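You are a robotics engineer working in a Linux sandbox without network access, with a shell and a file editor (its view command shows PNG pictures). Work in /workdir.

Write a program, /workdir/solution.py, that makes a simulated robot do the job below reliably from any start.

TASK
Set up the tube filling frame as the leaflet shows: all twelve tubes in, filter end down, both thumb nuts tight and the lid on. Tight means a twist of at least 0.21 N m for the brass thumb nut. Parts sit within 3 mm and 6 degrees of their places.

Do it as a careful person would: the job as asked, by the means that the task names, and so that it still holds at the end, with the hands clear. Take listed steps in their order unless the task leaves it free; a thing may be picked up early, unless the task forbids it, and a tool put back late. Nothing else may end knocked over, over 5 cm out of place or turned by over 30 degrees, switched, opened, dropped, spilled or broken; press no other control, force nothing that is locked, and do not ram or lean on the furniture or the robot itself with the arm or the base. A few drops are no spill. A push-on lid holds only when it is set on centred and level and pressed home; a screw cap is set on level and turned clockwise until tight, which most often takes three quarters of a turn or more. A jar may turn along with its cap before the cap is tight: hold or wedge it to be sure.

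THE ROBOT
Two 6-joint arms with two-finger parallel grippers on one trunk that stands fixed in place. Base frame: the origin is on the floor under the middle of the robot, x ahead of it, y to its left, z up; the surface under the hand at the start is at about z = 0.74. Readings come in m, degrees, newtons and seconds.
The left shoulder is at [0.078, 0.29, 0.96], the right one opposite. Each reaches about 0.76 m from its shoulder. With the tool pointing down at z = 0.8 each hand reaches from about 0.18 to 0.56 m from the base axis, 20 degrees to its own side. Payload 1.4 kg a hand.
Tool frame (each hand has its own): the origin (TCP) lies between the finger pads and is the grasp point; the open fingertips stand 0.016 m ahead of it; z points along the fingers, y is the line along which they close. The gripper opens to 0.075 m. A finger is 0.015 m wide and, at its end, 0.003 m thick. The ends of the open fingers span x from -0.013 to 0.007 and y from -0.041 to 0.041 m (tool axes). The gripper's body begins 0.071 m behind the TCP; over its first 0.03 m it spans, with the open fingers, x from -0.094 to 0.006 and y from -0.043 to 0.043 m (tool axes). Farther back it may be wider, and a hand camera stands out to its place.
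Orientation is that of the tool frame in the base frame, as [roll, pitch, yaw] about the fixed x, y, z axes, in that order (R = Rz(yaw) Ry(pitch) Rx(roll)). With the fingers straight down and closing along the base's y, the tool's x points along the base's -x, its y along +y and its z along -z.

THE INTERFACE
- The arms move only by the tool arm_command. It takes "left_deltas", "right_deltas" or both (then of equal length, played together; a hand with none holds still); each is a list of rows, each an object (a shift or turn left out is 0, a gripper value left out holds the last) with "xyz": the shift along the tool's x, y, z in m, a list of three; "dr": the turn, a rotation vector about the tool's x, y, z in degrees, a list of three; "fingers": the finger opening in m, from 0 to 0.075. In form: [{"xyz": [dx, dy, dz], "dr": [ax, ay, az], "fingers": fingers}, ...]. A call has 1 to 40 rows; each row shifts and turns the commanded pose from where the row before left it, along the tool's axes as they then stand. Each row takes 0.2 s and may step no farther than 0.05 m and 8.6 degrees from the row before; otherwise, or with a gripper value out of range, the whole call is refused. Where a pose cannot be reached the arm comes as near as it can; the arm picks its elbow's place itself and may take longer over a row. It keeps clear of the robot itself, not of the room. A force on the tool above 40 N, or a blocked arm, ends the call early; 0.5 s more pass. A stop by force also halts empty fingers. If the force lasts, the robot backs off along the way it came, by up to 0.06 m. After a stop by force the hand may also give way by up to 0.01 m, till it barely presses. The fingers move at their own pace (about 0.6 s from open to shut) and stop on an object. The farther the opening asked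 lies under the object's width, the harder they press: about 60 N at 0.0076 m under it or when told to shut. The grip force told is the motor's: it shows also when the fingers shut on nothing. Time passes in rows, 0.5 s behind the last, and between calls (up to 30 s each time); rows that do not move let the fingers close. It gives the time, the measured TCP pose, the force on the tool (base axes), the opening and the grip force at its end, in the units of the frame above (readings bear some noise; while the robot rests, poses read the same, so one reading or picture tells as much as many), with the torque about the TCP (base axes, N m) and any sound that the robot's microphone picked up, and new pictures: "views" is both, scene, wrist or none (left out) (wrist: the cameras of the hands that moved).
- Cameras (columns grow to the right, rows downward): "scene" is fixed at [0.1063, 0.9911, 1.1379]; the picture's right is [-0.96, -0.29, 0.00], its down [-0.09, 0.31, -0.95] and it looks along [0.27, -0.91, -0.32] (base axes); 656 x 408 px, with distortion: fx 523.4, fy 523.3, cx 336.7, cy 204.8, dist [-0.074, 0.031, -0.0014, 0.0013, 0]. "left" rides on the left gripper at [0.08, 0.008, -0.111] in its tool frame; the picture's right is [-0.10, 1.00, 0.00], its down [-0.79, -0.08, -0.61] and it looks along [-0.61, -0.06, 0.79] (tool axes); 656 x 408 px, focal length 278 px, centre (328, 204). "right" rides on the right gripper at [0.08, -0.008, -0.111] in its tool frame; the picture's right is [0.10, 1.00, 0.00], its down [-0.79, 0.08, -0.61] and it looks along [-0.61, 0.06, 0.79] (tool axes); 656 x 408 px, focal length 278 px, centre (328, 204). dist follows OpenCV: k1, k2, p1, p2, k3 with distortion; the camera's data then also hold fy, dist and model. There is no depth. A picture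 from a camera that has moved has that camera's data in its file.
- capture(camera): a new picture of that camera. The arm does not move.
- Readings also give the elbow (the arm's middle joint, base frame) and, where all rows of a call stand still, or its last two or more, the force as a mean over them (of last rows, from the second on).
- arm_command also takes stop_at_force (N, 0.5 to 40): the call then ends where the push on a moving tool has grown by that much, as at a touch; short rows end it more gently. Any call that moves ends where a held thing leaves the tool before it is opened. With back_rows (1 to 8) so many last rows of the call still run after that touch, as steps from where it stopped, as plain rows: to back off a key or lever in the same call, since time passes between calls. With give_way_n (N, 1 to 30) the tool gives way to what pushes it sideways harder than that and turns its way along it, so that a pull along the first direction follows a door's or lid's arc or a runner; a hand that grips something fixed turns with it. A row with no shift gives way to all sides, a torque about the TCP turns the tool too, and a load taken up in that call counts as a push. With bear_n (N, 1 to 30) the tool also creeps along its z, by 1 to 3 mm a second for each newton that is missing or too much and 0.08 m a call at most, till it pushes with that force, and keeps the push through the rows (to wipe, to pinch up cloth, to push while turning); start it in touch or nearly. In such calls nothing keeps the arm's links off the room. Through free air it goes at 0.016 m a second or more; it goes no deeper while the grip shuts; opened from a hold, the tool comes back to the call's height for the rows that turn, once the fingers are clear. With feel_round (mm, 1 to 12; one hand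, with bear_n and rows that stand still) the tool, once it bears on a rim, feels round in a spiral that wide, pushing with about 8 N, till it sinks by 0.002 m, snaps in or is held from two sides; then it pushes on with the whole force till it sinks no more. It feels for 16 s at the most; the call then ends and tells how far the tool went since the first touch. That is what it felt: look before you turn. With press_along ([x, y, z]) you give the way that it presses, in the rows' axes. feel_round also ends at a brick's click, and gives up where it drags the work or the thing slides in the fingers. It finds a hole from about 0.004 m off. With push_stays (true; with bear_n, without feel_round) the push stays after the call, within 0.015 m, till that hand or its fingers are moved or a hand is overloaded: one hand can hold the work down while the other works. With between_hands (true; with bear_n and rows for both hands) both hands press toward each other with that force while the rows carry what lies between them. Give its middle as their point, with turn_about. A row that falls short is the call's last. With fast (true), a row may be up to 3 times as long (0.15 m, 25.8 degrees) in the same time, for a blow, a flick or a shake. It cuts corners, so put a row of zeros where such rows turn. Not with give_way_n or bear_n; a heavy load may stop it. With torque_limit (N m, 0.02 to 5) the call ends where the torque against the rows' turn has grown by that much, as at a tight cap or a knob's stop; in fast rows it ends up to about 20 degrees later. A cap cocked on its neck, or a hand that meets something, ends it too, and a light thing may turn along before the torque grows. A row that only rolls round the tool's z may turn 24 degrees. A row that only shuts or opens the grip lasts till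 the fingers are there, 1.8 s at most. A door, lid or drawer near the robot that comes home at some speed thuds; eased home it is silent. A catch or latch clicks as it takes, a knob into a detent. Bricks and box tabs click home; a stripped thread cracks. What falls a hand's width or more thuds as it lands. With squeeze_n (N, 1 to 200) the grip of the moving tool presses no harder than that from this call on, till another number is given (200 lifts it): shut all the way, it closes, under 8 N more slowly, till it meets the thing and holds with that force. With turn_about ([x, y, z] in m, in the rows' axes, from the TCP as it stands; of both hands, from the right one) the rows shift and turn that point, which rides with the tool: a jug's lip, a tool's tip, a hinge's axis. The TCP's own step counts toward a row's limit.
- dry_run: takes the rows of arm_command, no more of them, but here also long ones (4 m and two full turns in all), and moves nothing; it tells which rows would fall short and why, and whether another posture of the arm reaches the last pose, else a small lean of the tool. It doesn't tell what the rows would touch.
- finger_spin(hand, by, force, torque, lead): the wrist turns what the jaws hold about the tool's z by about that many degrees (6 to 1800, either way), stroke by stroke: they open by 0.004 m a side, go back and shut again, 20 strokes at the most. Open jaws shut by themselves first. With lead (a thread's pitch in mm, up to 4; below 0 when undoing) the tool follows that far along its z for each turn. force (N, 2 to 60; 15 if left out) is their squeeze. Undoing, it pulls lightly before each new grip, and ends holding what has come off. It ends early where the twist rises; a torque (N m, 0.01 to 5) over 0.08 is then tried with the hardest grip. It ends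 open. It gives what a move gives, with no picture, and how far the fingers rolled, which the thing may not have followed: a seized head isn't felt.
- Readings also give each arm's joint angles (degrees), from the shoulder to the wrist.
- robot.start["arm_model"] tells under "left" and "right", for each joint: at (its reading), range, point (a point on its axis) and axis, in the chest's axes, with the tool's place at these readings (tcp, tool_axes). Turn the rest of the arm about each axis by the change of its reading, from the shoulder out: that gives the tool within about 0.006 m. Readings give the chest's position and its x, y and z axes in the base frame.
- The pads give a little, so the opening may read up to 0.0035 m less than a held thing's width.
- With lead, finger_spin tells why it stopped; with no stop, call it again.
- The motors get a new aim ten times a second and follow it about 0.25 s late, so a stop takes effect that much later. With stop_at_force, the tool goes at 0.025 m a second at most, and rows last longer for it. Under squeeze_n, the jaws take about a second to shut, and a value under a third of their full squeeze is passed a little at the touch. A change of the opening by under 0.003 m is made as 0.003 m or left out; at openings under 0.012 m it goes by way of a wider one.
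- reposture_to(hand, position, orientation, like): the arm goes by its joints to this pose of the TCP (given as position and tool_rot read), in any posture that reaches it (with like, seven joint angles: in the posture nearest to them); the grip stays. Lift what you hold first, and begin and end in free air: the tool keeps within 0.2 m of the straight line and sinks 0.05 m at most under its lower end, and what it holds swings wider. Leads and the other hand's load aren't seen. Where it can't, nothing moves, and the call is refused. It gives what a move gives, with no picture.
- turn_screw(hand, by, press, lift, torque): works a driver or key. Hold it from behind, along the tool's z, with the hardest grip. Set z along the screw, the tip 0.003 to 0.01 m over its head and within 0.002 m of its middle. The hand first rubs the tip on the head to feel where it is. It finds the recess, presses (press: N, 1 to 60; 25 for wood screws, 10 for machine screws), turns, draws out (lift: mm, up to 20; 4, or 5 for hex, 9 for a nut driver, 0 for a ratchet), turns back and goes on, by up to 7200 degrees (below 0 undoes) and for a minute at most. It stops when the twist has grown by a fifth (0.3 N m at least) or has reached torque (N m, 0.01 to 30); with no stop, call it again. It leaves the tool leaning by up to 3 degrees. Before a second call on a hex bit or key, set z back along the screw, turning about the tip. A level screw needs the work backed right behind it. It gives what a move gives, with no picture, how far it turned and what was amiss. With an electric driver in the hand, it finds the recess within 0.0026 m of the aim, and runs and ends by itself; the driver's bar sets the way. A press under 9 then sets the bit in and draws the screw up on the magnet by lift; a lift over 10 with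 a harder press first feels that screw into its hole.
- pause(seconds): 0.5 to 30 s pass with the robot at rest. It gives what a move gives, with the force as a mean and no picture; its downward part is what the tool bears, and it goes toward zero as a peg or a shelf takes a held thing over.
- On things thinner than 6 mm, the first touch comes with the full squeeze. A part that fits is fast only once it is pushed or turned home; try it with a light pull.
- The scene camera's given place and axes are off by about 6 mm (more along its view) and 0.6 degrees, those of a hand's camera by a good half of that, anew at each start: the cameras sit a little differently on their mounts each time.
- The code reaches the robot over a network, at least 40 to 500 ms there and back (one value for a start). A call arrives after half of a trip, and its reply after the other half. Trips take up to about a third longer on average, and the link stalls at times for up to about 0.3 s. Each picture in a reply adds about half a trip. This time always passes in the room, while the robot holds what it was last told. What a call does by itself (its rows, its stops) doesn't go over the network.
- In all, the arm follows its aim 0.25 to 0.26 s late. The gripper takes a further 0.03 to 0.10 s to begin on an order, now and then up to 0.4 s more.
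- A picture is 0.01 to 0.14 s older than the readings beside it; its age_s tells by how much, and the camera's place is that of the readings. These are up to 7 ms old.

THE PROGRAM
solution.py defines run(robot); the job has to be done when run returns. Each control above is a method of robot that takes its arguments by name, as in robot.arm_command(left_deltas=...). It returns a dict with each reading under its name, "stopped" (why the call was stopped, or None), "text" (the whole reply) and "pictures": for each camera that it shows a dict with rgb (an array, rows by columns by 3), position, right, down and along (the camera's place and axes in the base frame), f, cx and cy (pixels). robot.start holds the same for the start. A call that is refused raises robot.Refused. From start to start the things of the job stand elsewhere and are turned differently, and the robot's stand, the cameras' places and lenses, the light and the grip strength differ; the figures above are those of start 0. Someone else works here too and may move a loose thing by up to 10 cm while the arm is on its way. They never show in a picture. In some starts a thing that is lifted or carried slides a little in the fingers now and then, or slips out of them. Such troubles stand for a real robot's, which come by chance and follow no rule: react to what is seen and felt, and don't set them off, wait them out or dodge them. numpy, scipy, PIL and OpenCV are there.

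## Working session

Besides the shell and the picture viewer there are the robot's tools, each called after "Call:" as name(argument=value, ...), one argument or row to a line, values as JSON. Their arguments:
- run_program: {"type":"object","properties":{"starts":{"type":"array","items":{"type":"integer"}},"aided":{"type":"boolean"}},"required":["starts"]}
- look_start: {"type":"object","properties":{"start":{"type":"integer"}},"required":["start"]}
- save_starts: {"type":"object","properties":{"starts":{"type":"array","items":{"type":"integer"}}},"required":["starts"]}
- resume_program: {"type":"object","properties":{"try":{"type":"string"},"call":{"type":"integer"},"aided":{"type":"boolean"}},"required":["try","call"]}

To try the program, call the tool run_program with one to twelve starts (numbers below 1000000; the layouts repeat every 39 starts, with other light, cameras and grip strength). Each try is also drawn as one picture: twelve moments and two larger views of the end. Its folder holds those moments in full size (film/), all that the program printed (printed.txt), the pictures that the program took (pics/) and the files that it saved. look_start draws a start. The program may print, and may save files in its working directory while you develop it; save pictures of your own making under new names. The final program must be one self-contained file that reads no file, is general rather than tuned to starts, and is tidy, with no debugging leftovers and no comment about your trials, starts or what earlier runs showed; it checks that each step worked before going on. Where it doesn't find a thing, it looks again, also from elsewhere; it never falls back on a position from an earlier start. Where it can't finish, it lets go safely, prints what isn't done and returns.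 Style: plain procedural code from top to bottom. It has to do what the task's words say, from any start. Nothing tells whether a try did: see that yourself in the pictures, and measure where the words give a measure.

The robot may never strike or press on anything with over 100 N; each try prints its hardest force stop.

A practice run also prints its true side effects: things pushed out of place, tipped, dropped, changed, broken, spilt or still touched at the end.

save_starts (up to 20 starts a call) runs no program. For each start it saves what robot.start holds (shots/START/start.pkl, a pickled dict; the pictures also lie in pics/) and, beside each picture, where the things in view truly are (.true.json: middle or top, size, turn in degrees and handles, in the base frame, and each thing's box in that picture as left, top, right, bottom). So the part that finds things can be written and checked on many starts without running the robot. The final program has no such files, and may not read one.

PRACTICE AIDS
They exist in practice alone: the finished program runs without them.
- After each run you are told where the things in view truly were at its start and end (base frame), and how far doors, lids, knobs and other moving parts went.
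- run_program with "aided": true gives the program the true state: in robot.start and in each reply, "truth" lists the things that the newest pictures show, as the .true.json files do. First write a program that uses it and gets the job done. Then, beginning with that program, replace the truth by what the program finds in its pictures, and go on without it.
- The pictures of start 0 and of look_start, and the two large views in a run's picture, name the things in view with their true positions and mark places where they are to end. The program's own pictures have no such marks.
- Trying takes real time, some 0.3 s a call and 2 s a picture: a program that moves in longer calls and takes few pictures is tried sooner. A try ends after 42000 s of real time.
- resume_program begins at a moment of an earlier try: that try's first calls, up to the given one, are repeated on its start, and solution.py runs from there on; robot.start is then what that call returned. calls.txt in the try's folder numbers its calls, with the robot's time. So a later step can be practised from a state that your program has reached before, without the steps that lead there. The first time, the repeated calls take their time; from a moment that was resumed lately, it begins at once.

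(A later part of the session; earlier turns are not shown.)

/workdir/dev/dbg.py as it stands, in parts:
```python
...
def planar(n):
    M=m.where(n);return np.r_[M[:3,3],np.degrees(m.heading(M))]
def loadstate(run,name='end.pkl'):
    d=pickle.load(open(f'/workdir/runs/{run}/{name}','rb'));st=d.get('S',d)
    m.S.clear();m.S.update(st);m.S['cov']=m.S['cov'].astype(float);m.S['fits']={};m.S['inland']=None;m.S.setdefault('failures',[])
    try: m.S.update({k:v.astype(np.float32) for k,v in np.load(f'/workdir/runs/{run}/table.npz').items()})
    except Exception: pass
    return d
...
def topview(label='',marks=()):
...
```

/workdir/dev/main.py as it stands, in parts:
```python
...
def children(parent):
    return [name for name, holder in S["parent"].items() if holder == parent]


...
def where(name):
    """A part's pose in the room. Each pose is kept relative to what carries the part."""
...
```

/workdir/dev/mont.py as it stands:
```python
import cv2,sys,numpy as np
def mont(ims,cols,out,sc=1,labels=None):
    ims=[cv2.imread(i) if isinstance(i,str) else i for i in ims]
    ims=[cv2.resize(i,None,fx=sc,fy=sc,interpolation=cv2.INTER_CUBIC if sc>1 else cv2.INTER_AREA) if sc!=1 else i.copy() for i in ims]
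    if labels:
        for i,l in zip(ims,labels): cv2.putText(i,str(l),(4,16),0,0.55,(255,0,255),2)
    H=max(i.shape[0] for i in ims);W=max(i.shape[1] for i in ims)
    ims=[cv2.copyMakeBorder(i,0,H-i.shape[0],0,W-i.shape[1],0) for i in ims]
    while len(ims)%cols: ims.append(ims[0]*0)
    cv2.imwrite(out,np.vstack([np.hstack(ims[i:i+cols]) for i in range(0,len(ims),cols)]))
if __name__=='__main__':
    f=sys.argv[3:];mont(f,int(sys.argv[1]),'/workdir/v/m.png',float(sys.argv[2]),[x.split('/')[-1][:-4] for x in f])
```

```bash
cd /workdir; cat src/e_plan.py
```

```text
# ---------------------------------------------------------------- grasps and seats

IMPOSSIBLE = 20
WIDTH = {"base": 8, "pad": 56, "block": 56, "tray": 56, "tube": 8, "sleeve": 22, "nut": 28.5, "lid": 20}
OPENING = {"base": 32, "pad": 75, "block": 75, "tray": 75, "tube": 22, "sleeve": 40, "nut": 46, "lid": 40}
# what a part rests on in the frame, at which places and height, and how far it goes down to get there
SEATS = {
    "pad": ("base", [(0, 0)], 16, POST_TOP - 16),
    "block": ("base", [(0, 0)], 24, POST_TOP - 24),
    "tube": ("block", BLOCK_HOLES, 0, 30),
    "sleeve": ("base", [(x, 0) for x in POSTS], 54, POST_TOP - 54),
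    "tray": ("base", [(0, 0)], 125, POST_TOP - 125),
    "nut": ("base", [(x, 0) for x in POSTS], 141, POST_TOP - 141),
    "lid": ("tray", [(0, 0)], 17.5, 6),
}
YAWS = np.arange(0, 360, 15)
PINCH_OPENING = 29


def gripping(x, lowest, yaw, tilt, lean=0):
    """A tool pose with the pads about a point this far ahead of a part's middle, and the lower tip at this height."""
    pose = pointing(0, 0, 0, 0, tilt, lean)
    tips = apply(pose, corners((-5, -39, 16), (7, 39, 16)))
    return turn(2, yaw * DEG) @ shift(x - 6 * pose[0, 2], -6 * pose[1, 2], lowest - tips[:, 2].min()) @ pose


def grasp_table(part):
    """The tool's poses on a part as it takes it and as it then holds it, and what each grasp costs."""
    tilts = (-8, 0, 9, 18, 27, 36, 44)
    rows = {
        "tube": [(0, 72, 0, t, 0, abs(t - 16) / 20) for t in (10, 16, 23, 30, 36, 42, 47)],
        "sleeve": [(-3, np.clip(1.3 * t, 38, 52), 0, t, 0, abs(t - 20) / 30) for t in (0, 10, 20, 30, 40, 50, 58, 68)]
        + [(4, 6 - 0.75 * t, 0, t, 0, 3) for t in (-66, -57, -48, -40)],
        "nut": [(-2.5, 15.5, 0, t, 0, abs(t - 10) / 25) for t in (0, 10, 20, 30, 40, 49, 56)]
        + [(-2.5 * np.sign(t), 14, 0, t, 0, 2 + abs(t) / 25) for t in (-70, -55, -42, -30, 64, 76)],
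        "lid": [(-2, 12.5, yaw, t, 0, t / 40) for yaw in YAWS[:12] for t in (0, 15, 30, 42, 53)],
        "pad": [(x, 1.5, 0, t, 0, abs(t) / 40 + abs(x) / 70) for x in (2, -30, -58) for t in tilts],
        "block": [(x, 6 - abs(lean) / 4, 0, t, lean, abs(t) / 40 + abs(x) / 30 + abs(lean) / 8)
                  for x in (2, -25) for t in tilts for lean in (0, -8, 8, -15, 15)],
        "tray": [(x, 2.5, 0, t, lean, abs(t) / 40 + abs(x) / 30 + abs(lean) / 6)
                 for x in (0, -35) for t in tilts for lean in (0, -9, 9)],
    }[part]
    taking = np.array([gripping(*row[:5]) for row in rows])
    return taking, taking @ turn(0, -np.array(rows)[:, 4] * DEG), np.array(rows)[:, 5]


GRASPS = {part: grasp_table(part) for part in SEATS}


def symmetries(name):
    return turn(2, (YAWS if kind(name) in ("tube", "sleeve", "nut") else np.array([0, 180])) * DEG)


def spun(name, poses, grasps):
    """Tool poses for part poses, by grasp and by the turns that leave the part the same."""
    return poses[..., None, None, :, :] @ (symmetries(name) @ grasps[:, None])


def pose_costs(hand, poses, opening=0, maps=None):
    """What tool poses cost for being near the joints' limits, postures that have failed, and things in the maps."""
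    angles = true_joints(hand, poses)
    room = joint_room(hand, angles) / DEG
    costs = np.where(room > 0, 1.5 * ramp(room, 16, 0) ** 2, IMPOSSIBLE - room / 4)
    costs += 0.15 * abs(angles[..., 4:]).sum(-1) + 1.5 * (room > 0) * ramp(angles[..., 2], 48 * DEG, 32 * DEG) ** 2
    for failed_hand, posture in S["failures"][1:]:
        costs += 2 * (failed_hand == hand) * ramp(length(angles - posture), 25 * DEG, 10 * DEG)
    if maps is not None and (room > 0).any():
        points = hand_points(hand, opening)
        touching, near = (crowding(hand, angles[room > 0], points, maps, level) for level in (0, 1))
        costs[room > 0] += IMPOSSIBLE * (touching > 0) + np.minimum(near / 60, 2)
    return costs


def table_costs(hand, name, poses, grasps, maps=None):
    """The cost of taking a part from, or setting it on, these poses; by pose, grasp and turn."""
    tools = spun(name, poses, grasps)
    lifted = shift(0, 0, 30 if kind(name) == "tube" else 15) @ tools
    return np.maximum(pose_costs(hand, tools, OPENING[kind(name)], maps), pose_costs(hand, lifted))


def seat_costs(hand, name, seats, grasps, maps):
    """The cost of seating a part, by seat, grasp and turn, and how far above its seat it has to be let go."""
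    tools, depth = spun(name, seats, grasps), SEATS[kind(name)][3]
    sliding = kind(name) in ("pad", "block", "sleeve")
    drops = np.arange(0, 61, 6) if sliding else np.array([8 * (name in TUBES)])
    costs = np.array([pose_costs(hand, shift(0, 0, drop) @ tools, OPENING[kind(name)], maps) + drop / 25
                      for drop in drops])
    return costs.min(0) + pose_costs(hand, shift(0, 0, depth + 10) @ tools), drops[costs.argmin(0)]


def free_seats(name):
    """The places in the frame that are still open to a part. For a tube, those farthest from the hand come first."""
    support, places, height, _ = SEATS[kind(name)]
    taken = [S["pose"][other][:2, 3] for other in children(support) if kind(other) == kind(name) and other != name]
    seats = np.array([shift(x, y, height) for x, y in places if all(length(spot - (x, y)) > 10 for spot in taken)])
    if kind(name) == "tube":
        distances = length((where(support) @ seats)[:, :3, 3] - SHOULDER[nearer_hand("rack")][:3, 3])
        return seats[[distances.argmax()]]
    return seats


def seat_poses(name):
    """The free seats in the room, also where the part below isn't in the frame yet."""
    support = SEATS[kind(name)][0]
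    if support == "base" or seated(support):
        return where(support) @ free_seats(name)
    return where("base") @ shift(0, 0, SEATS[support][2]) @ free_seats(name)


def seated(name):
    return S["parent"].get(name) == SEATS[kind(name)][0]


def nearer_hand(name):
    return "left" if where(name)[1, 3] > 0 else "right"


def in_batches(rate, items):
    """Rate many items a few at a time, which spares memory."""
    return np.concatenate([rate(items[i:i + 200]) for i in range(0, len(items), 200)])


def best(costs):
    return np.unravel_index(costs.argmin(), costs.shape)


def pick_costs(name, maps):
    taking, _, costs = GRASPS[kind(name)]
    return {hand: table_costs(hand, name, where(name), taking, maps) + costs[:, None] for hand in SIDE}


def grasp_poses(name, grasp, spin):
    """The tool's pose on a part as it takes it and as it then holds it."""
    return [symmetries(name)[spin] @ poses[grasp] for poses in GRASPS[kind(name)][:2]]


def holds_on(name):
    """The tool's pose on a held part as it is and as it was meant to be, and whether these are nearly the same."""
    holds = np.array([inverse(S["pose"][name]), S["hold"][name]])
    return holds, (abs(to_step(inverse(holds[1]) @ holds[0])) < spread(6, 7)).all()


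def direct_plan(name):
    """The cheapest way to take a part straight to its seat: cost, hand and grasp."""
    maps, holding, plans = obstacles(), GRASPS[kind(name)][1], []
    for hand, picks in pick_costs(name, maps).items():
        costs = picks + seat_costs(hand, name, seat_poses(name), holding, maps)[0].min((0, 2))[:, None]
        plans.append((costs.min(), hand, grasp_poses(name, *best(costs))))
    return min(plans, key=lambda plan: plan[0])


def grasp_costs(name):
    return {hand: GRASPS[kind(name)][2] for hand in SIDE}


def onward_costs(name):
    """For each hand and grasp, the cost of seating a part that has been taken."""
    _, holding, costs = GRASPS[kind(name)]
    maps = obstacles([name])
    return {hand: costs + seat_costs(hand, name, seat_poses(name), holding, maps)[0].min((0, 2)) for hand in SIDE}


def outline_points(name):
    _, _, _, _, half_x, half_y, _, _ = SOLIDS[kind(name)][0]
    return lattice((-half_x, -half_y, 0), (half_x, half_y, 0), 18)


def stage_plan(name, holds, onward, keep_clear=None):
    """The best spot on the table to set a part on: cost, hand, number of the hold, and the part's pose there.

    For each hand, holds gives the tool's poses on the held part and their costs.
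    """
    taking, maps = GRASPS[kind(name)][0], obstacles([name])
    blocked = (part_heights(standing([name])) > 0) | (S["ground"] > 0)
    room = distance_from(blocked if keep_clear is None else blocked | keep_clear)
    yaws = np.arange(0, np.pi, np.pi / 18) if len(symmetries(name)) == 2 else np.zeros(1)
    spots = flat(*np.meshgrid(np.arange(200, 720, 18), np.arange(-600, 720, 24), yaws)).reshape(-1, 4, 4)
    index = cells(apply(spots, outline_points(name)))
    gaps, inland = room[index].min(1), S["inland"][index].min(1)
    extra = 2 * ramp(gaps, 65, 15) ** 2 + 2 * ramp(inland, 30, -10) ** 2
    extra = extra + length(spots[:, :2, 3] - where(name)[:2, 3]) / 600
    spots, extra = (each[(gaps > 16) & (inland > (-10 if len(yaws) > 1 else 12))] for each in (spots, extra))

    def rate(chosen, maps):
        sets = [(hand, table_costs(hand, name, spots[chosen], poses, maps) + costs[:, None])
                for hand, (poses, costs) in holds.items() if len(poses)]
        takes = [(table_costs(hand, name, spots[chosen], taking[costs <= costs.min() + 4], maps).min(2)
                  + costs[costs <= costs.min() + 4]).min(1) for hand, costs in onward.items()]
        return sets, extra[chosen] + np.min([costs.min((1, 2)) for _, costs in sets], 0) + 0.5 * np.min(takes, 0)

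    plans = [(np.inf, None, None, None)]
    if not len(spots) or not any(len(poses) for poses, _ in holds.values()):
        return plans[0]
    totals = in_batches(lambda chosen: rate(chosen, None)[1], np.arange(len(spots)))
    for spot in np.argsort(totals)[:150]:
        if totals[spot] + 0.5 > min(plan[0] for plan in plans):
            break
        sets, total = rate([spot], maps)
        hand, costs = min(sets, key=lambda each: each[1].min())
        if costs.min() < IMPOSSIBLE:
            _, hold, spin = best(costs)
            plans.append((total[0], hand, hold, spots[spot] @ symmetries(name)[spin]))
    return min(plans, key=lambda plan: plan[0])


def relay_plan(name, onward, keep_clear=None):
    """The cheapest way to move a part to a better spot: cost, hand and grasp."""
    holding, picks = GRASPS[kind(name)][1], pick_costs(name, obstacles())
    usable = {hand: np.argsort(costs.min(1))[:min(8, (costs.min(1) < IMPOSSIBLE).sum())]
              for hand, costs in picks.items()}
    holds = {hand: (holding[grasps], picks[hand].min(1)[grasps]) for hand, grasps in usable.items()}
    cost, hand, hold, _ = stage_plan(name, holds, onward, keep_clear)
    if hand is None:
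        return cost, None, None
    grasp = usable[hand][hold]
    return cost, hand, grasp_poses(name, grasp, picks[hand][grasp].argmin())


def pinch_plan(name):
    """How to pinch a far nut by its rim: cost, hand, the tool's pose about the nut, and the stretch to bring it in."""
    maps, plans = obstacles([name]), [(IMPOSSIBLE, None, None, None)]
    for hand, slant, roll, distance in itertools.product(SIDE, (0, -15, 15, -30, 30), (-90, 90), (45, 70, 100)):
        yaw = azimuth(hand, where(name)) / DEG + slant
        way = np.array([np.cos(yaw * DEG), np.sin(yaw * DEG)])
        hold = pointing(*-4 * way, 21.5, yaw, 69) @ turn(2, roll * DEG) @ shift(-1, 0, -16)
        poses = shift(*-np.outer(way, np.linspace(0, distance + 25, 5))) @ upright(name) @ hold
        cost = pose_costs(hand, poses, PINCH_OPENING, maps).max() + abs(slant) / 30 + 100 / distance
        plans.append((cost, hand, hold, -distance * way))
    return min(plans, key=lambda plan: plan[0])


# ---------------------------------------------------------------- towing

# the height of a post's top, or of the mouth of a post hole
TOW_HEIGHT = {"base": POST_TOP, "pad": 8, "block": 30, "tray": 9}
TOW_STEP = 12


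def station_costs(poses):
    """How well the frame could be put together with the base at these poses."""
    def least(hand, x, z, tools, costs):
        return (pose_costs(hand, (poses @ shift(x, 0, z))[:, None] @ np.array(tools)) + costs).min(1)

    def either(name, *arguments):
        return np.min([least(hand, *arguments) + 3 * (hand != nearer_hand(name)) for hand in SIDE], 0)

    tilts, height = np.repeat([0, 10, 20, 27], 2), POST_TOP + 32
    along = [pointing(0, 0, 0, yaw, tilt) for yaw, tilt in zip([0, 180] * 4, tilts)]
    slants = np.repeat([8, 24, 42], 12)
    round_about = [pointing(0, 0, 0, yaw, tilt) for yaw, tilt in zip(np.tile(YAWS[::2], 3), slants)]
    costs = 2 * either("pad", 0, height, along, np.minimum(tilts, 8) / 8 + tilts / 40)
    costs += either("tray", 0, height, along, tilts / 40)
    for x in POSTS:
        costs += np.min([least(hand, x, height + 10, round_about, (slants / 30) ** 2) for hand in SIDE], 0)
        reach = np.min([length((poses @ shift(x) - SHOULDER[hand])[:, :2, 3]) for hand in SIDE], 0)
        costs += (np.maximum(reach - 490, 0) / 45) ** 2
        costs += least(nearer_hand("rack"), 0.7 * x, 160, round_about, abs(slants - 26) / 15)
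    inland = S["inland"][cells(apply(poses, outline_points("base")))].min(1)
    gaps = distance_from(part_heights(["rack"]) > 0)[cells(apply(poses, outline_points("base")))].min(1)
    return costs + 3 * ramp(inland, 20, -25) ** 2 + 4 * ramp(gaps, 70, 10) ** 2


def tow_poses(name):
    """Tool poses for towing, about the point towed, and their costs."""
    if name == "base":
        rows = [(-54 / np.cos(tilt * DEG), yaw, tilt) for yaw in YAWS for tilt in (12, 24, 35, 45, 55)]
        return np.array([pointing(0, 0, *row) for row in rows]), abs(np.array(rows)[:, 2] - 30) / 30
    slants = list(itertools.product((24, 34, 45), (0, 25, 45))) + [(34, 53), (24, 59)]
    rows = [(yaw, tilt, lean) for yaw in YAWS for tilt, size in slants for lean in {size, -size}]
    costs = abs(np.array(rows)[:, 1] - 36) / 30 + abs(np.array(rows)[:, 2]) / 20
    return np.array([pointing(0, 0, 0, *row) for row in rows]) @ shift(-7, 0, -16), costs


def tow_hold(name, start, end, maps):
    """The best way to hold a part while a point of it is towed: cost, hand, and the tool's pose at the start."""
    poses, costs = tow_poses(name)
    points = np.linspace(start, end, 2 + int(length(end - start) / 45))
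    costs = costs + 1.2 * (1 + poses[:, :2, 2] @ unit(end - start) / length(poses[:, :2, 2]))
    tools, plans = shift(*points.T, TOW_HEIGHT[name])[:, None] @ poses, [(np.inf, None, None)]
    for hand in SIDE:
        rough = costs + pose_costs(hand, tools).max(0)
        chosen = np.argsort(rough)[:min(40, (rough < IMPOSSIBLE).sum())]
        if len(chosen):
            fine = costs[chosen] + pose_costs(hand, tools[:, chosen], OPENING["base"] * (name == "base"), maps).max(0)
            plans.append((fine.min(), hand, tools[0, chosen[fine.argmin()]]))
    return min(plans, key=lambda plan: plan[0])


def tow_step(name, states, posts, ways):
    """Where parts (x, y, yaw) get to as the point at a post is towed a step.

    They swing in behind that point. The grip on its post keeps the base from coming quite into line.
    """
    axes = np.c_[np.cos(states[:, 2]), np.sin(states[:, 2])]
    trail, stuck = (172, 0.25) if name == "base" else (155, 0)
    across = np.sign(posts) * (axes[:, 0] * ways[:, 1] - axes[:, 1] * ways[:, 0])
    yaws = states[:, 2] + (across - across.clip(-stuck, stuck)) * TOW_STEP / trail
    points = states[:, :2] + posts[:, None] * axes + TOW_STEP * ways
    return np.c_[points - posts[:, None] * np.c_[np.cos(yaws), np.sin(yaws)], yaws]


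def tow_plan(name, goal_costs, proven):
    """Up to four tows that bring a part to a good pose, and the loose parts that are in their way.

    A tow is its post, its way, and the part's states along it. A plan counts once its last pose is proven.
    The base's tail may trail to either side, so narrow ways cost more for it.
    """
    maps = obstacles()
    loose = [other for other in children(None) if other not in (name, "rack", "base")
             and min(costs.min() for costs in pick_costs(other, maps).values()) < IMPOSSIBLE]
    room = distance_from((part_heights(standing(loose + family(name))) > 0) | (S["ground"] > 0))
    owners = sum((distance_from(part_heights([other]) > 0) < (38 if name == "base" else 20)) << i
                 for i, other in enumerate(loose)) + np.zeros(GRID_SHAPE, int)
    tolls = np.array([sum(1.5 + (other in LONG_PARTS) for i, other in enumerate(loose) if hit >> i & 1)
                      for hit in range(1 << len(loose))])
    outline, pose, reach = outline_points(name), where(name), 715 if name == "base" else 750
    needed = min(18, room[cells(apply(pose, outline))].min() - 1)
    beam = [(0.0, np.r_[pose[:2, 3], heading(pose)], 0, [])]
    plans = [(goal_costs(pose[None])[0], 0, [])]
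    for _ in range(4):
        origins, posts, angles = (each.ravel() for each in np.meshgrid(range(len(beam)), POSTS, YAWS * DEG))
        ways, hits = np.c_[np.cos(angles), np.sin(angles)], np.array([each[2] for each in beam])[origins]
        paths, alive, ends = [np.array([each[1] for each in beam])[origins]], np.ones(len(origins), bool), []
        reached, least_inland, narrows = np.ones((2, len(origins)), bool), -np.inf, []
        for step in range(22):
            poses = flat(*paths[-1].T)
            points, index = (poses @ shift(posts))[:, :2, 3], cells(apply(poses, outline))
            for i, hand in enumerate(SIDE):
                away = points - SHOULDER[hand][:2, 3]
                reached[i] &= (length(away) < reach) & (length(away) > 240) & ((unit(away) * ways).sum(1) < 0.4)
            pulled = ((points - poses[:, :2, 3]) * ways).sum(1) > -45
            inland = S["inland"][index].min(1)
            alive &= reached.any(0) & pulled & (room[index].min(1) > needed) & (inland > least_inland)
            least_inland = np.maximum(least_inland, np.minimum(-12, inland - 3))
            hits = hits | np.bitwise_or.reduce(owners[index], 1) * (step > 1)
            ends += [(i, step, hits[i]) for i in np.flatnonzero(alive) if step > 1 and step % 2 == 0]
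            narrows.append(ramp(room[index].min(1), 55, 10) ** 2 * (name == "base") * TOW_STEP / 100)
            paths.append(tow_step(name, paths[-1], posts, ways))
        if not ends:
            break
        paths, (tows, steps, hits) = np.array(paths), np.array(ends).T
        states = paths[steps, tows]
        spent = np.array([each[0] for each in beam])[origins[tows]] + 1 + steps * TOW_STEP / 300
        spent += np.cumsum(narrows, 0)[steps, tows]
        order = np.argsort(spent + tolls[hits])
        order = order[np.unique((states[order] / (14, 14, 0.13)).round(), axis=0, return_index=True)[1]]
        totals = spent[order] + tolls[hits[order]] + in_batches(goal_costs, flat(*states[order].T))
        ranked = [(total, i, beam[origins[k]][3] + [(posts[k], ways[k], paths[:steps[i] + 1, k])])
                  for total, i, k in sorted(zip(totals, order, tows[order]))]
        plans += [(total, hits[i], moves) for total, i, moves in ranked[:300]]
        varied = np.unique([(states[i] / (45, 45, 0.35)).round() for _, i, _ in ranked], axis=0, return_index=True)[1]
        beam = [(spent[i], states[i], hits[i], moves) for _, i, moves in (ranked[k] for k in sorted(varied)[:45])]
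    return first_sound_plan(name, sorted(plans, key=lambda plan: plan[0]), loose, proven)


def tow_ends(post, path):
    return (flat(*path[[0, -1]].T) @ shift(post))[:, :2, 3]


def tow_cost(name, post, path, maps):
    """The cost of a tow, made in halves where no hold serves for all of it, and the states of its first stretch."""
    cost, half = tow_hold(name, *tow_ends(post, path), maps)[0], len(path) // 2
    if cost < IMPOSSIBLE or half < 3:
        return cost / 2 if cost < IMPOSSIBLE else np.inf, path
    cost, stretch = tow_cost(name, post, path[:half + 1], maps)
    return cost if cost == np.inf else cost + 2 + tow_cost(name, post, path[half:], maps)[0], stretch


def first_sound_plan(name, plans, loose, proven):
    """Of plans in the order of their cost, the best whose tows a hand can make."""
    spaces, holds, found = {}, {}, (np.inf, [], [])
    for cost, hit, moves in plans[:400]:
        if cost + 1 > found[0]:
            break
        blockers = [other for i, other in enumerate(loose) if hit >> i & 1]
        if hit not in spaces:
            spaces[hit] = obstacles(family(name) + blockers)
        for post, _, path in moves:
            key = (hit, post, path.tobytes())
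            if cost < found[0]:
                holds[key] = holds.get(key) or tow_cost(name, post, path, spaces[hit])[0]
                cost += holds[key]
        if cost < found[0]:
            cost += proven(flat(*moves[-1][2][-1]) if moves else where(name), spaces[hit])
        if cost < found[0]:
            found = (cost, moves, blockers)
    return found[1:]


def fetch_plan(name):
    """Tows that bring a flat part to where a hand can take it."""
    (taking, _, own), onward = GRASPS[kind(name)], onward_costs(name)
    later = {hand: np.minimum(costs, own + 3 + min(each.min() for each in onward.values()))
             for hand, costs in onward.items()}

    def costs(poses, maps=None):
        return np.min([(table_costs(hand, name, poses, taking, maps).min(-1) + later[hand]).min(-1)
                       for hand in SIDE], 0)

    def proven(pose, maps):
        cost = costs(pose, maps)
        return cost - costs(pose) if cost < IMPOSSIBLE else np.inf

    return tow_plan(name, costs, proven)


def swept(name, moves, margin):
    """The part of the table that a part covers along its tows, with a margin."""
    area = np.zeros(GRID_SHAPE, bool)
    for _, _, path in moves:
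        area[cells(apply(flat(*path.T), outline_points(name)))] = True
    return distance_from(area) < margin


def reach_to(name):
    return length((where(name) - SHOULDER[nearer_hand(name)])[:2, 3])


def lane_to(name):
    """The part of the table that a hand needs to reach for a far part, and the loose parts on it, nearest first."""
    points, area = apply(where(name), outline_points(name)), np.zeros(GRID_SHAPE, bool)
    area[cells(np.linspace(points, points + 160 * unit(SHOULDER[nearer_hand(name)][:3, 3] - points), 12))] = True
    gaps = distance_from(area)
    loose = [other for other in children(None) if other not in (name, "rack", "base")]
    return gaps < 50, sorted((other for other in loose if gaps[part_heights([other]) > 0].min() < 50), key=reach_to)
```

```bash
cd /workdir; cat dev/dbg.py; cat dev/t106.py; ls runs/058_start1150 runs/058_start1150/snap | head -50; grep -n "PRINT\|RAISE" runs/058_start1152/trace.txt | cut -c1-200
```

```text
import cv2,numpy as np,pickle,time
import main as m
from mont import mont
np.set_printoptions(precision=2,suppress=True,linewidth=170)
def overlay(view,sc=1,names=None,label=''):
    im=view['rgb'].astype(np.uint8)[...,::-1].copy()
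    e=cv2.Canny(view['mask'].astype(np.uint8)*255,1,2)>0;im[e]=(255,255,0)
    if sc!=1: im=cv2.resize(im,None,fx=sc,fy=sc,interpolation=cv2.INTER_CUBIC)
    C=m.true_camera(view)[0];B=m.occluders(C)
    for n in names or m.S['pose']:
        L=m.outline(view,n,m.inverse(C)@m.where(n),B)
        if not len(L['pixels']): continue
        o,f=m.find_edges(view,L,2)
        for u,g in zip(L['pixels'],f&(abs(o)<1)): cv2.circle(im,tuple(np.int32(((u+.5)*sc-.5)*8)),6,(0,255,0) if g else (255,0,255),-1,cv2.LINE_AA,3)
    if label: cv2.putText(im,label,(4,im.shape[0]-8),0,.5,(0,255,255),1)
    return im
def planar(n):
    M=m.where(n);return np.r_[M[:3,3],np.degrees(m.heading(M))]
def loadstate(run,name='end.pkl'):
    d=pickle.load(open(f'/workdir/runs/{run}/{name}','rb'));st=d.get('S',d)
    m.S.clear();m.S.update(st);m.S['cov']=m.S['cov'].astype(float);m.S['fits']={};m.S['inland']=None;m.S.setdefault('failures',[])
    try: m.S.update({k:v.astype(np.float32) for k,v in np.load(f'/workdir/runs/{run}/table.npz').items()})
    except Exception: pass
    return d
def snap(run,n):
    d=loadstate(run,f'snap/{n:03d}.pkl');return m.make_view(d['hand'],dict(d['pic'],rgb=cv2.imread(f'/workdir/runs/{run}/snap/{n:03d}.png')[...,::-1]))
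COL=dict(base=(200,90,40),pad=(40,40,220),block=(255,255,255),rack=(90,160,210),tube=(0,0,0),sleeve=(20,20,20),tray=(170,170,170),nut=(0,150,200),lid=(0,230,255))
def topview(label='',marks=()):
    g=m.S['ground'];im=np.dstack([np.clip(150-g*.4,0,255)]*3).astype(np.uint8);im[m.S['inland']>0]=(120,170,140)
    P=lambda p:((np.array(p)[...,:2]-m.GRID_CORNER)[...,::-1]/m.CELL).round().astype(np.int32)
    for n in sorted(m.S['pose'],key=lambda n:m.where(n)[2,3]):
        for pts in m.PART_POINTS[m.kind(n)]:
            h=cv2.convexHull(P(m.apply(m.where(n),pts)));cv2.fillConvexPoly(im,h,COL[m.kind(n)]);cv2.polylines(im,[h],True,(60,60,60),1)
    for h in m.SIDE:
        for r in (490,534,690): cv2.circle(im,P(m.SHOULDER[h][:3,3]),int(r/2),(255,255,0) if r<600 else (255,0,255),1)
    for n,pose,c in marks:
        cv2.polylines(im,[cv2.convexHull(P(m.apply(pose,m.PART_POINTS[m.kind(n)][0])))],True,c,1)
    im=np.ascontiguousarray(im[::-1,::-1][20:420,50:750]);cv2.putText(im,str(label),(4,16),0,.55,(0,255,255),1);return im
from dbg import *
import sys
run=sys.argv[1];ims=[]
for n in map(int,sys.argv[2:]):
    loadstate(run,f'snap/{n:03d}.pkl');print(n,planar('base'),planar('rack'))
    ims.append(topview(n))
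mont(ims,2,'/workdir/v/m.png')
runs/058_start1150:
__pycache__
calls.txt
ck
end.pkl
film
film.png
log.pkl
main_used.py
pics
printed.txt
snap
solution.py
table.npz
trace.txt

runs/058_start1150/snap:
001.pkl
001.png
002.pkl
002.png
003.pkl
003.png
004.pkl
004.png
005.pkl
005.png
006.pkl
006.png
007.pkl
007.png
008.pkl
008.png
009.pkl
009.png
010.pkl
010.png
011.pkl
011.png
012.pkl
012.png
013.pkl
013.png
014.pkl
014.png
015.pkl
015.png
016.pkl
016.png
017.pkl
10:c25 p18 t102     RAISE stopped in row 8 (left hand): the held thing left the tool; the comman
11:c25 p18 t102   PRINT Trying again: stopped in row 8 (left hand): the he
72:c111 p40 t298    RAISE stopped in row 5 (left hand): the held thing left the tool; the comman
73:c111 p40 t298   PRINT Trying again: stopped in row 5 (left hand): the he
398:c424 p178 t926   PRINT Trying again: the sleeve is out of reach
400:c426 p178 t929   PRINT Trying again: the sleeve is out of reach
402:c428 p178 t932   PRINT Trying again: the sleeve is out of reach
404:c430 p178 t936   PRINT Trying again: the sleeve is out of reach
406:c432 p178 t939   PRINT Trying again: the sleeve is out of reach
408:c434 p178 t942   PRINT Trying again: the sleeve is out of reach
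410:c436 p178 t945   PRINT Trying again: the sleeve is out of reach
412:c438 p178 t948   PRINT Trying again: the sleeve is out of reach
413:c438 p178 t948   RAISE the sleeve is out of reach
```

```bash
cd /workdir/dev; export PYTHONPATH=.:$PYTHONPATH; cat > t111.py <<'E'
from dbg import *
import sys
ims=[]
for run in sys.argv[1:]:
    loadstate(run,'end.pkl')
    print(run)
    for n in m.children(None): print('  ',n,planar(n), 'zaxis',m.where(n)[:3,2])
    ims.append(topview(run))
mont(ims,2,'/workdir/v/m.png')
E
python3 t111.py 058_start1150 058_start1152; cat ../src/g_job.py
```

```text
058_start1150
   base [ 421.31   19.16    0.87 -144.86] zaxis [ 0. -0.  1.]
   lid [ 414.32 -425.94    0.18  123.99] zaxis [-0. -0.  1.]
   tray [ 543.13  -95.62    0.34 -149.73] zaxis [-0. -0.  1.]
   rack [398.05 283.93  -0.25  89.61] zaxis [0. 0. 1.]
   nut 1 [ 361.43 -195.05   -0.03   60.74] zaxis [-0.  0.  1.]
   nut 2 [ 415.12 -267.36   -0.04 -104.23] zaxis [-0.  0.  1.]
   sleeve 2 [ 723.86 -286.96   10.94  -55.65] zaxis [-0.56  0.83  0.  ]
058_start1152
   base [ 374.41  115.04    0.93 -178.49] zaxis [ 0. -0.  1.]
   lid [457.14 -89.18   0.19  91.15] zaxis [0. 0. 1.]
   tray [ 652.21 -175.82    0.47  143.  ] zaxis [0. 0. 1.]
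   rack [315.36 348.69  -0.09  83.2 ] zaxis [-0. -0.  1.]
   nut 1 [ 386.87 -341.36   -0.01  179.98] zaxis [0. 0. 1.]
   nut 2 [ 342.01 -183.27   -0.     45.55] zaxis [-0. -0.  1.]
   sleeve 2 [293.67  11.14  10.77 -28.32] zaxis [-0.88  0.48  0.  ]
# ---------------------------------------------------------------- handling

MISHAPS = (RuntimeError, LookupError, ValueError)
SQUEEZE = {"base": 200, "pad": 200, "block": 200, "tray": 200, "tube": 22, "sleeve": 20, "nut": 20, "lid": 20}


def make_room(hand, poses):
    """Note where a hand is going to work, and park the other one if it is near."""
    angles = true_joints(hand, np.vstack([shift(0, 0, 60) @ np.array(poses), poses]))
    S["posture"] = hand, angles[len(poses)]
    if arm_gap(hand, np.vstack([line(angles_now(hand), angles[0]), angles])).min() < 50:
        park(OTHER[hand])


def approach(hand, name, offset, opening):
    """Go over a pose given on a part, and look. Gives whether the part is still as it was thought to be."""
    expected, root = where(name), S["parent"][name] or name
    make_room(hand, [expected @ offset])
    view = observe(travel(hand, above(hand, expected @ offset, opening), opening, look=True))
    if not view["shown"] & {name, root}:
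        locate(root)
        make_room(hand, [expected @ offset])
        travel(hand, above(hand, expected @ offset, opening), opening)
    points = part_points(name)
    return length(apply(where(name), points) - apply(expected, points)).max() < 8


def come_down(hand, goal, within=1.2, heights=(12,)):
    """Go down to a pose by stages. A touch within the last few mm counts as being there."""
    travel(hand, shift(0, 0, heights[0]) @ goal)
    for height, lower in zip(heights, heights[1:] + (0,)):
        settle(hand, shift(0, 0, height) @ goal, within=within)
        slide(hand, shift(0, 0, lower) @ goal, 6, rest=2)
    for _ in range(2):
        miss = (goal - tool(hand))[:3, 3]
        if (miss[2] < -1.2 or length(miss[:2]) > 2 * within) and not (touches(hand) and length(miss) < 4.5):
            creep(hand, (0, 0, 0), miss * (0.6, 0.6, 1 if miss[2] < 0 else 0.5))


def grip(hand, name, firmly=False):
    """Shut the fingers, and check by their opening that the part is between them."""
    set_fingers(hand, 0, 6, squeeze_n=200 if firmly else SQUEEZE[kind(name)])
    if not -4.5 < S["opening"][hand] - WIDTH[kind(name)] < 3 + 12 * abs(tool(hand)[2, 1]):
        gap = S["opening"][hand]
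        S["doubted"].add(name)
        set_fingers(hand, OPENING[kind(name)], 4)
        raise RuntimeError(f"the fingers met {gap:.0f} mm instead of the {kind(name)}")


def pick(hand, name, grasp):
    """Take a part and lift it clear. Gives whether it was still there to be taken.

    For one that lies on its side, the fingertips go right down to the table.
    """
    taking, holding = grasp
    if not approach(hand, name, taking, OPENING[kind(name)]):
        return False
    goal = shift(0, 0, -4 * (where(name)[2, 2] < 0.9)) @ where(name) @ taking
    come_down(hand, goal, heights=(30, 8) if kind(name) in ("tube", "sleeve") else (14,))
    grip(hand, name)
    held = inverse(holding) @ taking @ inverse(tool(hand)) @ where(name)
    held[1, 3] -= (held @ holding)[1, 3]
    lean = abs(np.arcsin(taking[2, 1])) / DEG
    set_pose(name, hand, tool(hand) @ held, spread((1 + lean / 4, 1, 1 + lean / 4), (1, 0.7, 1 + lean / 4)), tool(hand))
    S["hold"][name] = holding
    slide(hand, shift(0, 0, 30 if kind(name) == "tube" else 15) @ tool(hand), 8, afresh=MASS[kind(name)] > 0.1)
    check_hold(hand, name, rise(hand, look=True))
    return True


def check_hold(hand, name, view):
    """Check by the opening and by a picture that a part is in the hand; in doubt, the other hand has a look."""
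    if S["opening"][hand] < WIDTH[kind(name)] - 5:
        raise RuntimeError(f"the {kind(name)} has slipped out")
    if name not in observe(view)["shown"] | view["hidden"] and name not in look_at_part(name)["shown"]:
        S["doubted"].add(name)
        raise RuntimeError(f"the {kind(name)} doesn't sit in the hand as it should")
    return view


def let_go(hand, name, parent, pose, deviations):
    """Open the fingers, draw back and look. Till the part shows at this pose, it is in doubt."""
    set_pose(name, parent, pose, deviations)
    S["doubted"].add(name)
    set_fingers(hand, OPENING[kind(name)] - 3 * (name in TUBES), 4)
    observe(rise(hand, look=True))


def put_on_table(hand, name, onward, keep_clear=None):
    """Set a held part down. One that hangs askew is set down as it was taken, which brings it level."""
    holds, as_meant = holds_on(name)
    costs = np.array([IMPOSSIBLE * (name in S["doubted"]), 1 if as_meant else 6])
    _, _, hold, spot = stage_plan(name, {hand: (holds, costs)}, onward, keep_clear)
    if spot is None:
        raise RuntimeError(f"no room to set the {kind(name)} down")
    make_room(hand, [spot @ holds[hold]])
    view = travel(hand, above(hand, spot @ holds[hold], S["opening"][hand]), look=True)
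    if hold and not as_meant:
        set_pose(name, hand, tool(hand) @ inverse(holds[hold]), spread(3, 3))
    else:
        observe(view)
    come_down(hand, shift(0, 0, -1) @ spot @ inverse(S["pose"][name]), 1.5)
    pose = where(name)
    let_go(hand, name, None, flat(pose[0, 3], pose[1, 3], heading(pose)), on_table(2, 2))


def hole_points(name):
    """The points of a part that have to meet a post or a hole."""
    return np.array([(x, 0.0, 0.0) for x in (POSTS if name in LONG_PARTS + ("lid",) else (0,))])


def seat_errors(name, seat):
    """How far a held part's hole points are from its seat: sideways and upward."""
    misses = apply(where(name), hole_points(name)) - apply(where(SEATS[kind(name)][0]) @ seat, hole_points(name))
    return length(misses[:, :2]).max(), misses[:, 2].max()


def line_up(hand, name, seat, height, nudge):
    """Bring a held part over its seat, by pictures of both hands."""
    for attempt in range(5):
        goal = shift(*nudge, height) @ where(SEATS[kind(name)][0]) @ seat @ inverse(S["pose"][name])
        if settle(hand, goal, S["pose"][name][:3, 3], 0.7, 0.5 if len(hole_points(name)) > 1 else 1.2) and attempt > 0:
            return
        if attempt < 4:
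            check_hold(hand, name, picture(hand))
        if attempt == 0:
            watch_over(hand, name, seat)


def watch_over(hand, name, seat):
    """Look at a held part and its seat with the other hand, across the line of sight of the hand that holds it."""
    support, _, _, depth = SEATS[kind(name)]
    heights = (-75, -35, 0, 20) if name in LONG_PARTS else (-5, 5, 15, 25, 35)
    round_about = [(x, y, depth + z) for z in heights for x, y in ((-7, 0), (7, 0), (0, -7), (0, 7))]
    points = apply(where(support) @ seat, (hole_points(name)[:, None] + round_about).reshape(-1, 3))
    across = points.mean(0) - (tool(hand) @ S["mount"][hand])[:3, 3]
    view = look_at(points, ("base", support, name), [OTHER[hand]], across)
    if not view["shown"] & {"base", support}:
        locate("base")
    return view


def thread(hand, name, seat):
    """Start a held part onto its posts or into its hole; where it stands on the edge, lift it and try beside."""
    depth = SEATS[kind(name)][3]
    push = min(depth + 1, 12 if name in LONG_PARTS else 9)
    lead = S["lead"].setdefault((hand, kind(name)), 0.4 * unit((where(name) - SHOULDER[hand])[:2, 3]))
    for attempt in range(12):
        nudge = 0.4 * np.sqrt(max(attempt - 2, 0)) * np.array([np.cos(2.4 * attempt), np.sin(2.4 * attempt)])
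        line_up(hand, name, seat, depth + 3.5, nudge + lead)
        sink = seat_errors(name, seat)[1] - depth + push
        view = slide(hand, shift(0, 0, -sink) @ tool(hand), 2.5, rest=2, look=True)
        loosen(name, spread((1, 1.5, 1), (1.5, 0.4, 1.5)), tool(hand))
        check_hold(hand, name, view)
        watch_over(hand, name, seat)
        sideways, height = seat_errors(name, seat)
        if sideways < 3.5 and height < depth - 0.55 * push:
            lead *= 0.9
            return
        lead[:] = np.clip(lead - 0.3 * (where(name) - where(SEATS[kind(name)][0]) @ seat)[:2, 3].clip(-2, 2), -1.5, 1.5)
        slide(hand, shift(0, 0, depth + 6 - height) @ tool(hand), 4, afresh=True)
        loosen(name, spread(1, (1, 0.4, 1)), tool(hand))
    S["doubted"].add(name)
    raise RuntimeError(f"the {kind(name)} doesn't go onto its place")


def put_in_frame(hand, name):
    """Seat a held part. Gives False if this hold doesn't allow it."""
    support, _, _, depth = SEATS[kind(name)]
    holds, as_meant = holds_on(name)
    costs, drops = seat_costs(hand, name, seat_poses(name), holds[:1 + as_meant], obstacles())
    costs[:, 1:] += 1
    if (costs.min() >= IMPOSSIBLE or name in S["doubted"]) and name not in TUBES:
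        return False
    place, _, spin = best(costs)
    seat, drop = free_seats(name)[place] @ symmetries(name)[spin], drops[best(costs)]

    def goal(height):
        return shift(0, 0, height) @ where(support) @ seat @ inverse(S["pose"][name])

    make_room(hand, [goal(0), goal(depth)])
    view = check_hold(hand, name, travel(hand, above(hand, goal(depth + 8), S["opening"][hand]), look=True))
    if S["failures"]:
        look_at_part(name)
    if not view["shown"] & {"base", support}:
        watch_over(hand, name, seat)
    travel(hand, goal(depth + 8))
    thread(hand, name, seat)
    press = 6 if name == "lid" else 1
    slide(hand, shift(0, 0, drop - press - seat_errors(name, seat)[1]) @ tool(hand), 5, stop_at_force=28)
    let_go(hand, name, support, where(support) @ seat, spread(0.8 if kind(name) == "tube" else 0.3, (0.4, 0.4, 1.5)))
    return True


def tow(name, post, way, path):
    """Tow a flat part by a fingertip in its post hole, or the base by its post."""
    maps = obstacles(family(name))
    path = tow_cost(name, post, path, maps)[1]
    start, end = tow_ends(post, path)
    _, hand, hold = tow_hold(name, start, end, maps)
    if hand is None:
        raise RuntimeError(f"no hand can tow the {kind(name)}")
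    hold = inverse(where(name)) @ hold
    make_room(hand, [shift(*(end - start)) @ where(name) @ hold])
    if not approach(hand, name, shift(0, 0, 6) @ hold, OPENING["base"] * (name == "base")):
        return
    begin_at = where(name) @ hold
    if name == "base":
        come_down(hand, begin_at)
        grip(hand, name)
    else:
        come_down(hand, shift(*-way, 2) @ begin_at, 0.8, (5,))
        slide(hand, shift(*begin_at[:2, 3] - way - tool(hand)[:2, 3], -9) @ tool(hand), 3)
    try:
        haul(hand, end - start + 3 * way * (name != "base"), name == "base")
    finally:
        gone = (tool(hand) - begin_at)[:2, 3]
        pose = flat(*path[int(np.clip(gone @ way / TOW_STEP + 0.5, 0, len(path) - 1))])
        set_pose(name, None, shift(*start + gone - apply(pose, (post, 0, 0))[:2]) @ pose, on_table(8, 14))
        if name == "base":
            set_fingers(hand, OPENING["base"], 4)
    if name != "base":
        slide(hand, shift(0, 0, 22) @ tool(hand), 6, afresh=True)
    if name not in observe(rise(hand, look=True))["shown"]:
        locate(name)


def haul(hand, stretch, lifting):
    """Walk the hand over a level stretch, lifting the end of what it grips or else pressing its fingertip in."""
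    start, distance, way = tool(hand), length(stretch), unit(stretch)
    bear(hand, np.array((0, 0, 6) if lifting else (*3 * way, -3)))
    if lifting and (tool(hand) - start)[2, 3] < 7:
        bear(hand, np.array((0, 0, 8.5)))
    marks = [-np.inf] * 3 + [0]
    while marks[-1] < distance - 5 and marks[-1] > marks[-4] + 8:
        goal = shift(*min(distance, marks[-1] + 25) * way, 3 if lifting else (tool(hand) - start)[2, 3]) @ start
        slide(hand, goal, 8, rest=0)
        marks.append((tool(hand) - start)[:2, 3] @ way)
    if lifting:
        slide(hand, shift(0, 0, (start - tool(hand))[2, 3]) @ tool(hand), 8, rest=0)
    bear(hand, np.zeros(3))


def draw_in(name):
    """Bring a nut in from beyond the usual grasps. The hand lies on its side and pinches the rim of the head.

    The nut hangs askew in this pinch, so the fingers open by stages. They leave it with the head midway between them.
    """
    _, hand, hold, stretch = pinch_plan(name)
    if hand is None:
        raise RuntimeError("the nut is out of reach")
    back = shift(*25 * unit(stretch))
    if not approach(hand, name, inverse(where(name)) @ back @ upright(name) @ hold, PINCH_OPENING):
        return
    come_down(hand, back @ upright(name) @ hold)
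    observe(picture(hand))
    start = upright(name) @ hold
    slide(hand, start, 3, rest=2)
    settle(hand, start, (1, 0, 16), 1.2)
    try:
        set_fingers(hand, 0, 6, squeeze_n=SQUEEZE["nut"])
        if not 9 < S["opening"][hand] < 16:
            raise RuntimeError("the fingers have missed the nut's rim")
        for step in ((0, 0, 5), (*stretch, 5), (*stretch, 1)):
            slide(hand, shift(*step) @ start, 4, rest=2)
    finally:
        for opening in (16, PINCH_OPENING):
            set_fingers(hand, opening, 4)
        gone = (tool(hand) - start)[:2, 3]
        set_pose(name, None, shift(*gone) @ where(name), on_table(2, 6))
        settle(hand, shift(*gone + 3 * unit(stretch), 1) @ start, (1, 0, 16), 1.2)
        slide(hand, back @ shift(*gone, 2) @ start, 5)
    if name not in observe(rise(hand, look=True))["shown"]:
        locate(name)


def set_aside(name, onward, keep_clear):
    """Move a part out of an area. Gives whether a hand can do that."""
    _, hand, grasp = relay_plan(name, onward, keep_clear)
    if hand and pick(hand, name, grasp):
        put_on_table(hand, name, onward, keep_clear)
    return hand is not None


def tow_or_clear(name, moves, blockers):
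    """Take the first step of a plan of tows: set aside what is in its way, else tow."""
    onward, margin = (grasp_costs, 60) if name == "base" else (onward_costs, 25)
    if not blockers:
        tow(name, *moves[0])
    elif not any(set_aside(other, onward(other), swept(name, moves, margin)) for other in blockers):
        raise RuntimeError(f"the way of the {name} can't be cleared")


def bring_in(name):
    """One step toward having a part in reach that no hand can take where it is."""
    moves, blockers = fetch_plan(name) if name in LONG_PARTS else ([], [])
    if moves:
        return tow_or_clear(name, moves, blockers)
    lane, neighbours = lane_to(name)
    if any(set_aside(other, onward_costs(other), lane) for other in neighbours):
        return
    if neighbours and reach_to(neighbours[0]) < reach_to(name) - 30:
        bring_in(neighbours[0])
    elif name in NUTS and where(name)[2, 2] > 0.9:
        draw_in(name)
    else:
        raise RuntimeError(f"the {kind(name)} is out of reach")


def station_base():
    """One step toward having the base where the hands can work on it. Gives whether it is there."""
    moves, blockers = tow_plan("base", station_costs, lambda pose, maps: 0)
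    if moves:
        tow_or_clear("base", moves, blockers)
    return not moves


def advance(name):
    """One step toward having a part in the frame. Gives whether it is there."""
    if seated(name):
        return True
    hand = carrier(name)
    if hand:
        if not put_in_frame(hand, name):
            put_on_table(hand, name, onward_costs(name))
        return False
    cost, hand, grasp = direct_plan(name)
    if cost >= IMPOSSIBLE:
        _, hand, grasp = relay_plan(name, onward_costs(name))
    if hand:
        pick(hand, name, grasp)
    else:
        bring_in(name)
    return False


def free_hand(hand):
    """After a mishap: give up what has left the fingers, and bring the hand into free air."""
    for name in children(hand):
        if S["opening"][hand] < WIDTH[kind(name)] - 5 or "left the tool" in (S["reply"]["stopped"] or ""):
            forget(name)
    if not children(hand) and 3 < S["opening"][hand] < 60 and S["reply"][hand + "_finger_force"] > 3:
        set_fingers(hand, S["opening"][hand] + 12, 4)
    rise(hand)


def recover():
    for hand in sorted(SIDE, key=children, reverse=True):
        free_hand(hand)


def set_down_strays(wanted=()):
    """Set down what the hands hold, other than these parts. Gives whether there was anything."""
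    strays = [name for hand in SIDE for name in children(hand) if name not in wanted]
    for name in strays:
        put_on_table(carrier(name), name, grasp_costs(name))
    return bool(strays)


def persist(step, *arguments):
    """Repeat a step till it tells that it is done, recovering from mishaps and making sure of parts in doubt."""
    S["failures"], shaken = [], False
    for _ in range(40):
        try:
            if shaken:
                recover()
            shaken = False
            clear_doubts()
            if not set_down_strays(arguments) and step(*arguments):
                return
        except MISHAPS as mishap:
            print("Trying again:", mishap)
            shaken = True
            S["failures"].append(S["posture"])
            if len(S["failures"]) > 7:
                raise
    raise RuntimeError("the work doesn't come to an end")


def next_tube():
    shoulder = SHOULDER[nearer_hand("rack")][:3, 3]
    return min((name for name in TUBES if not seated(name)), key=lambda name: length(where(name)[:3, 3] - shoulder))
```

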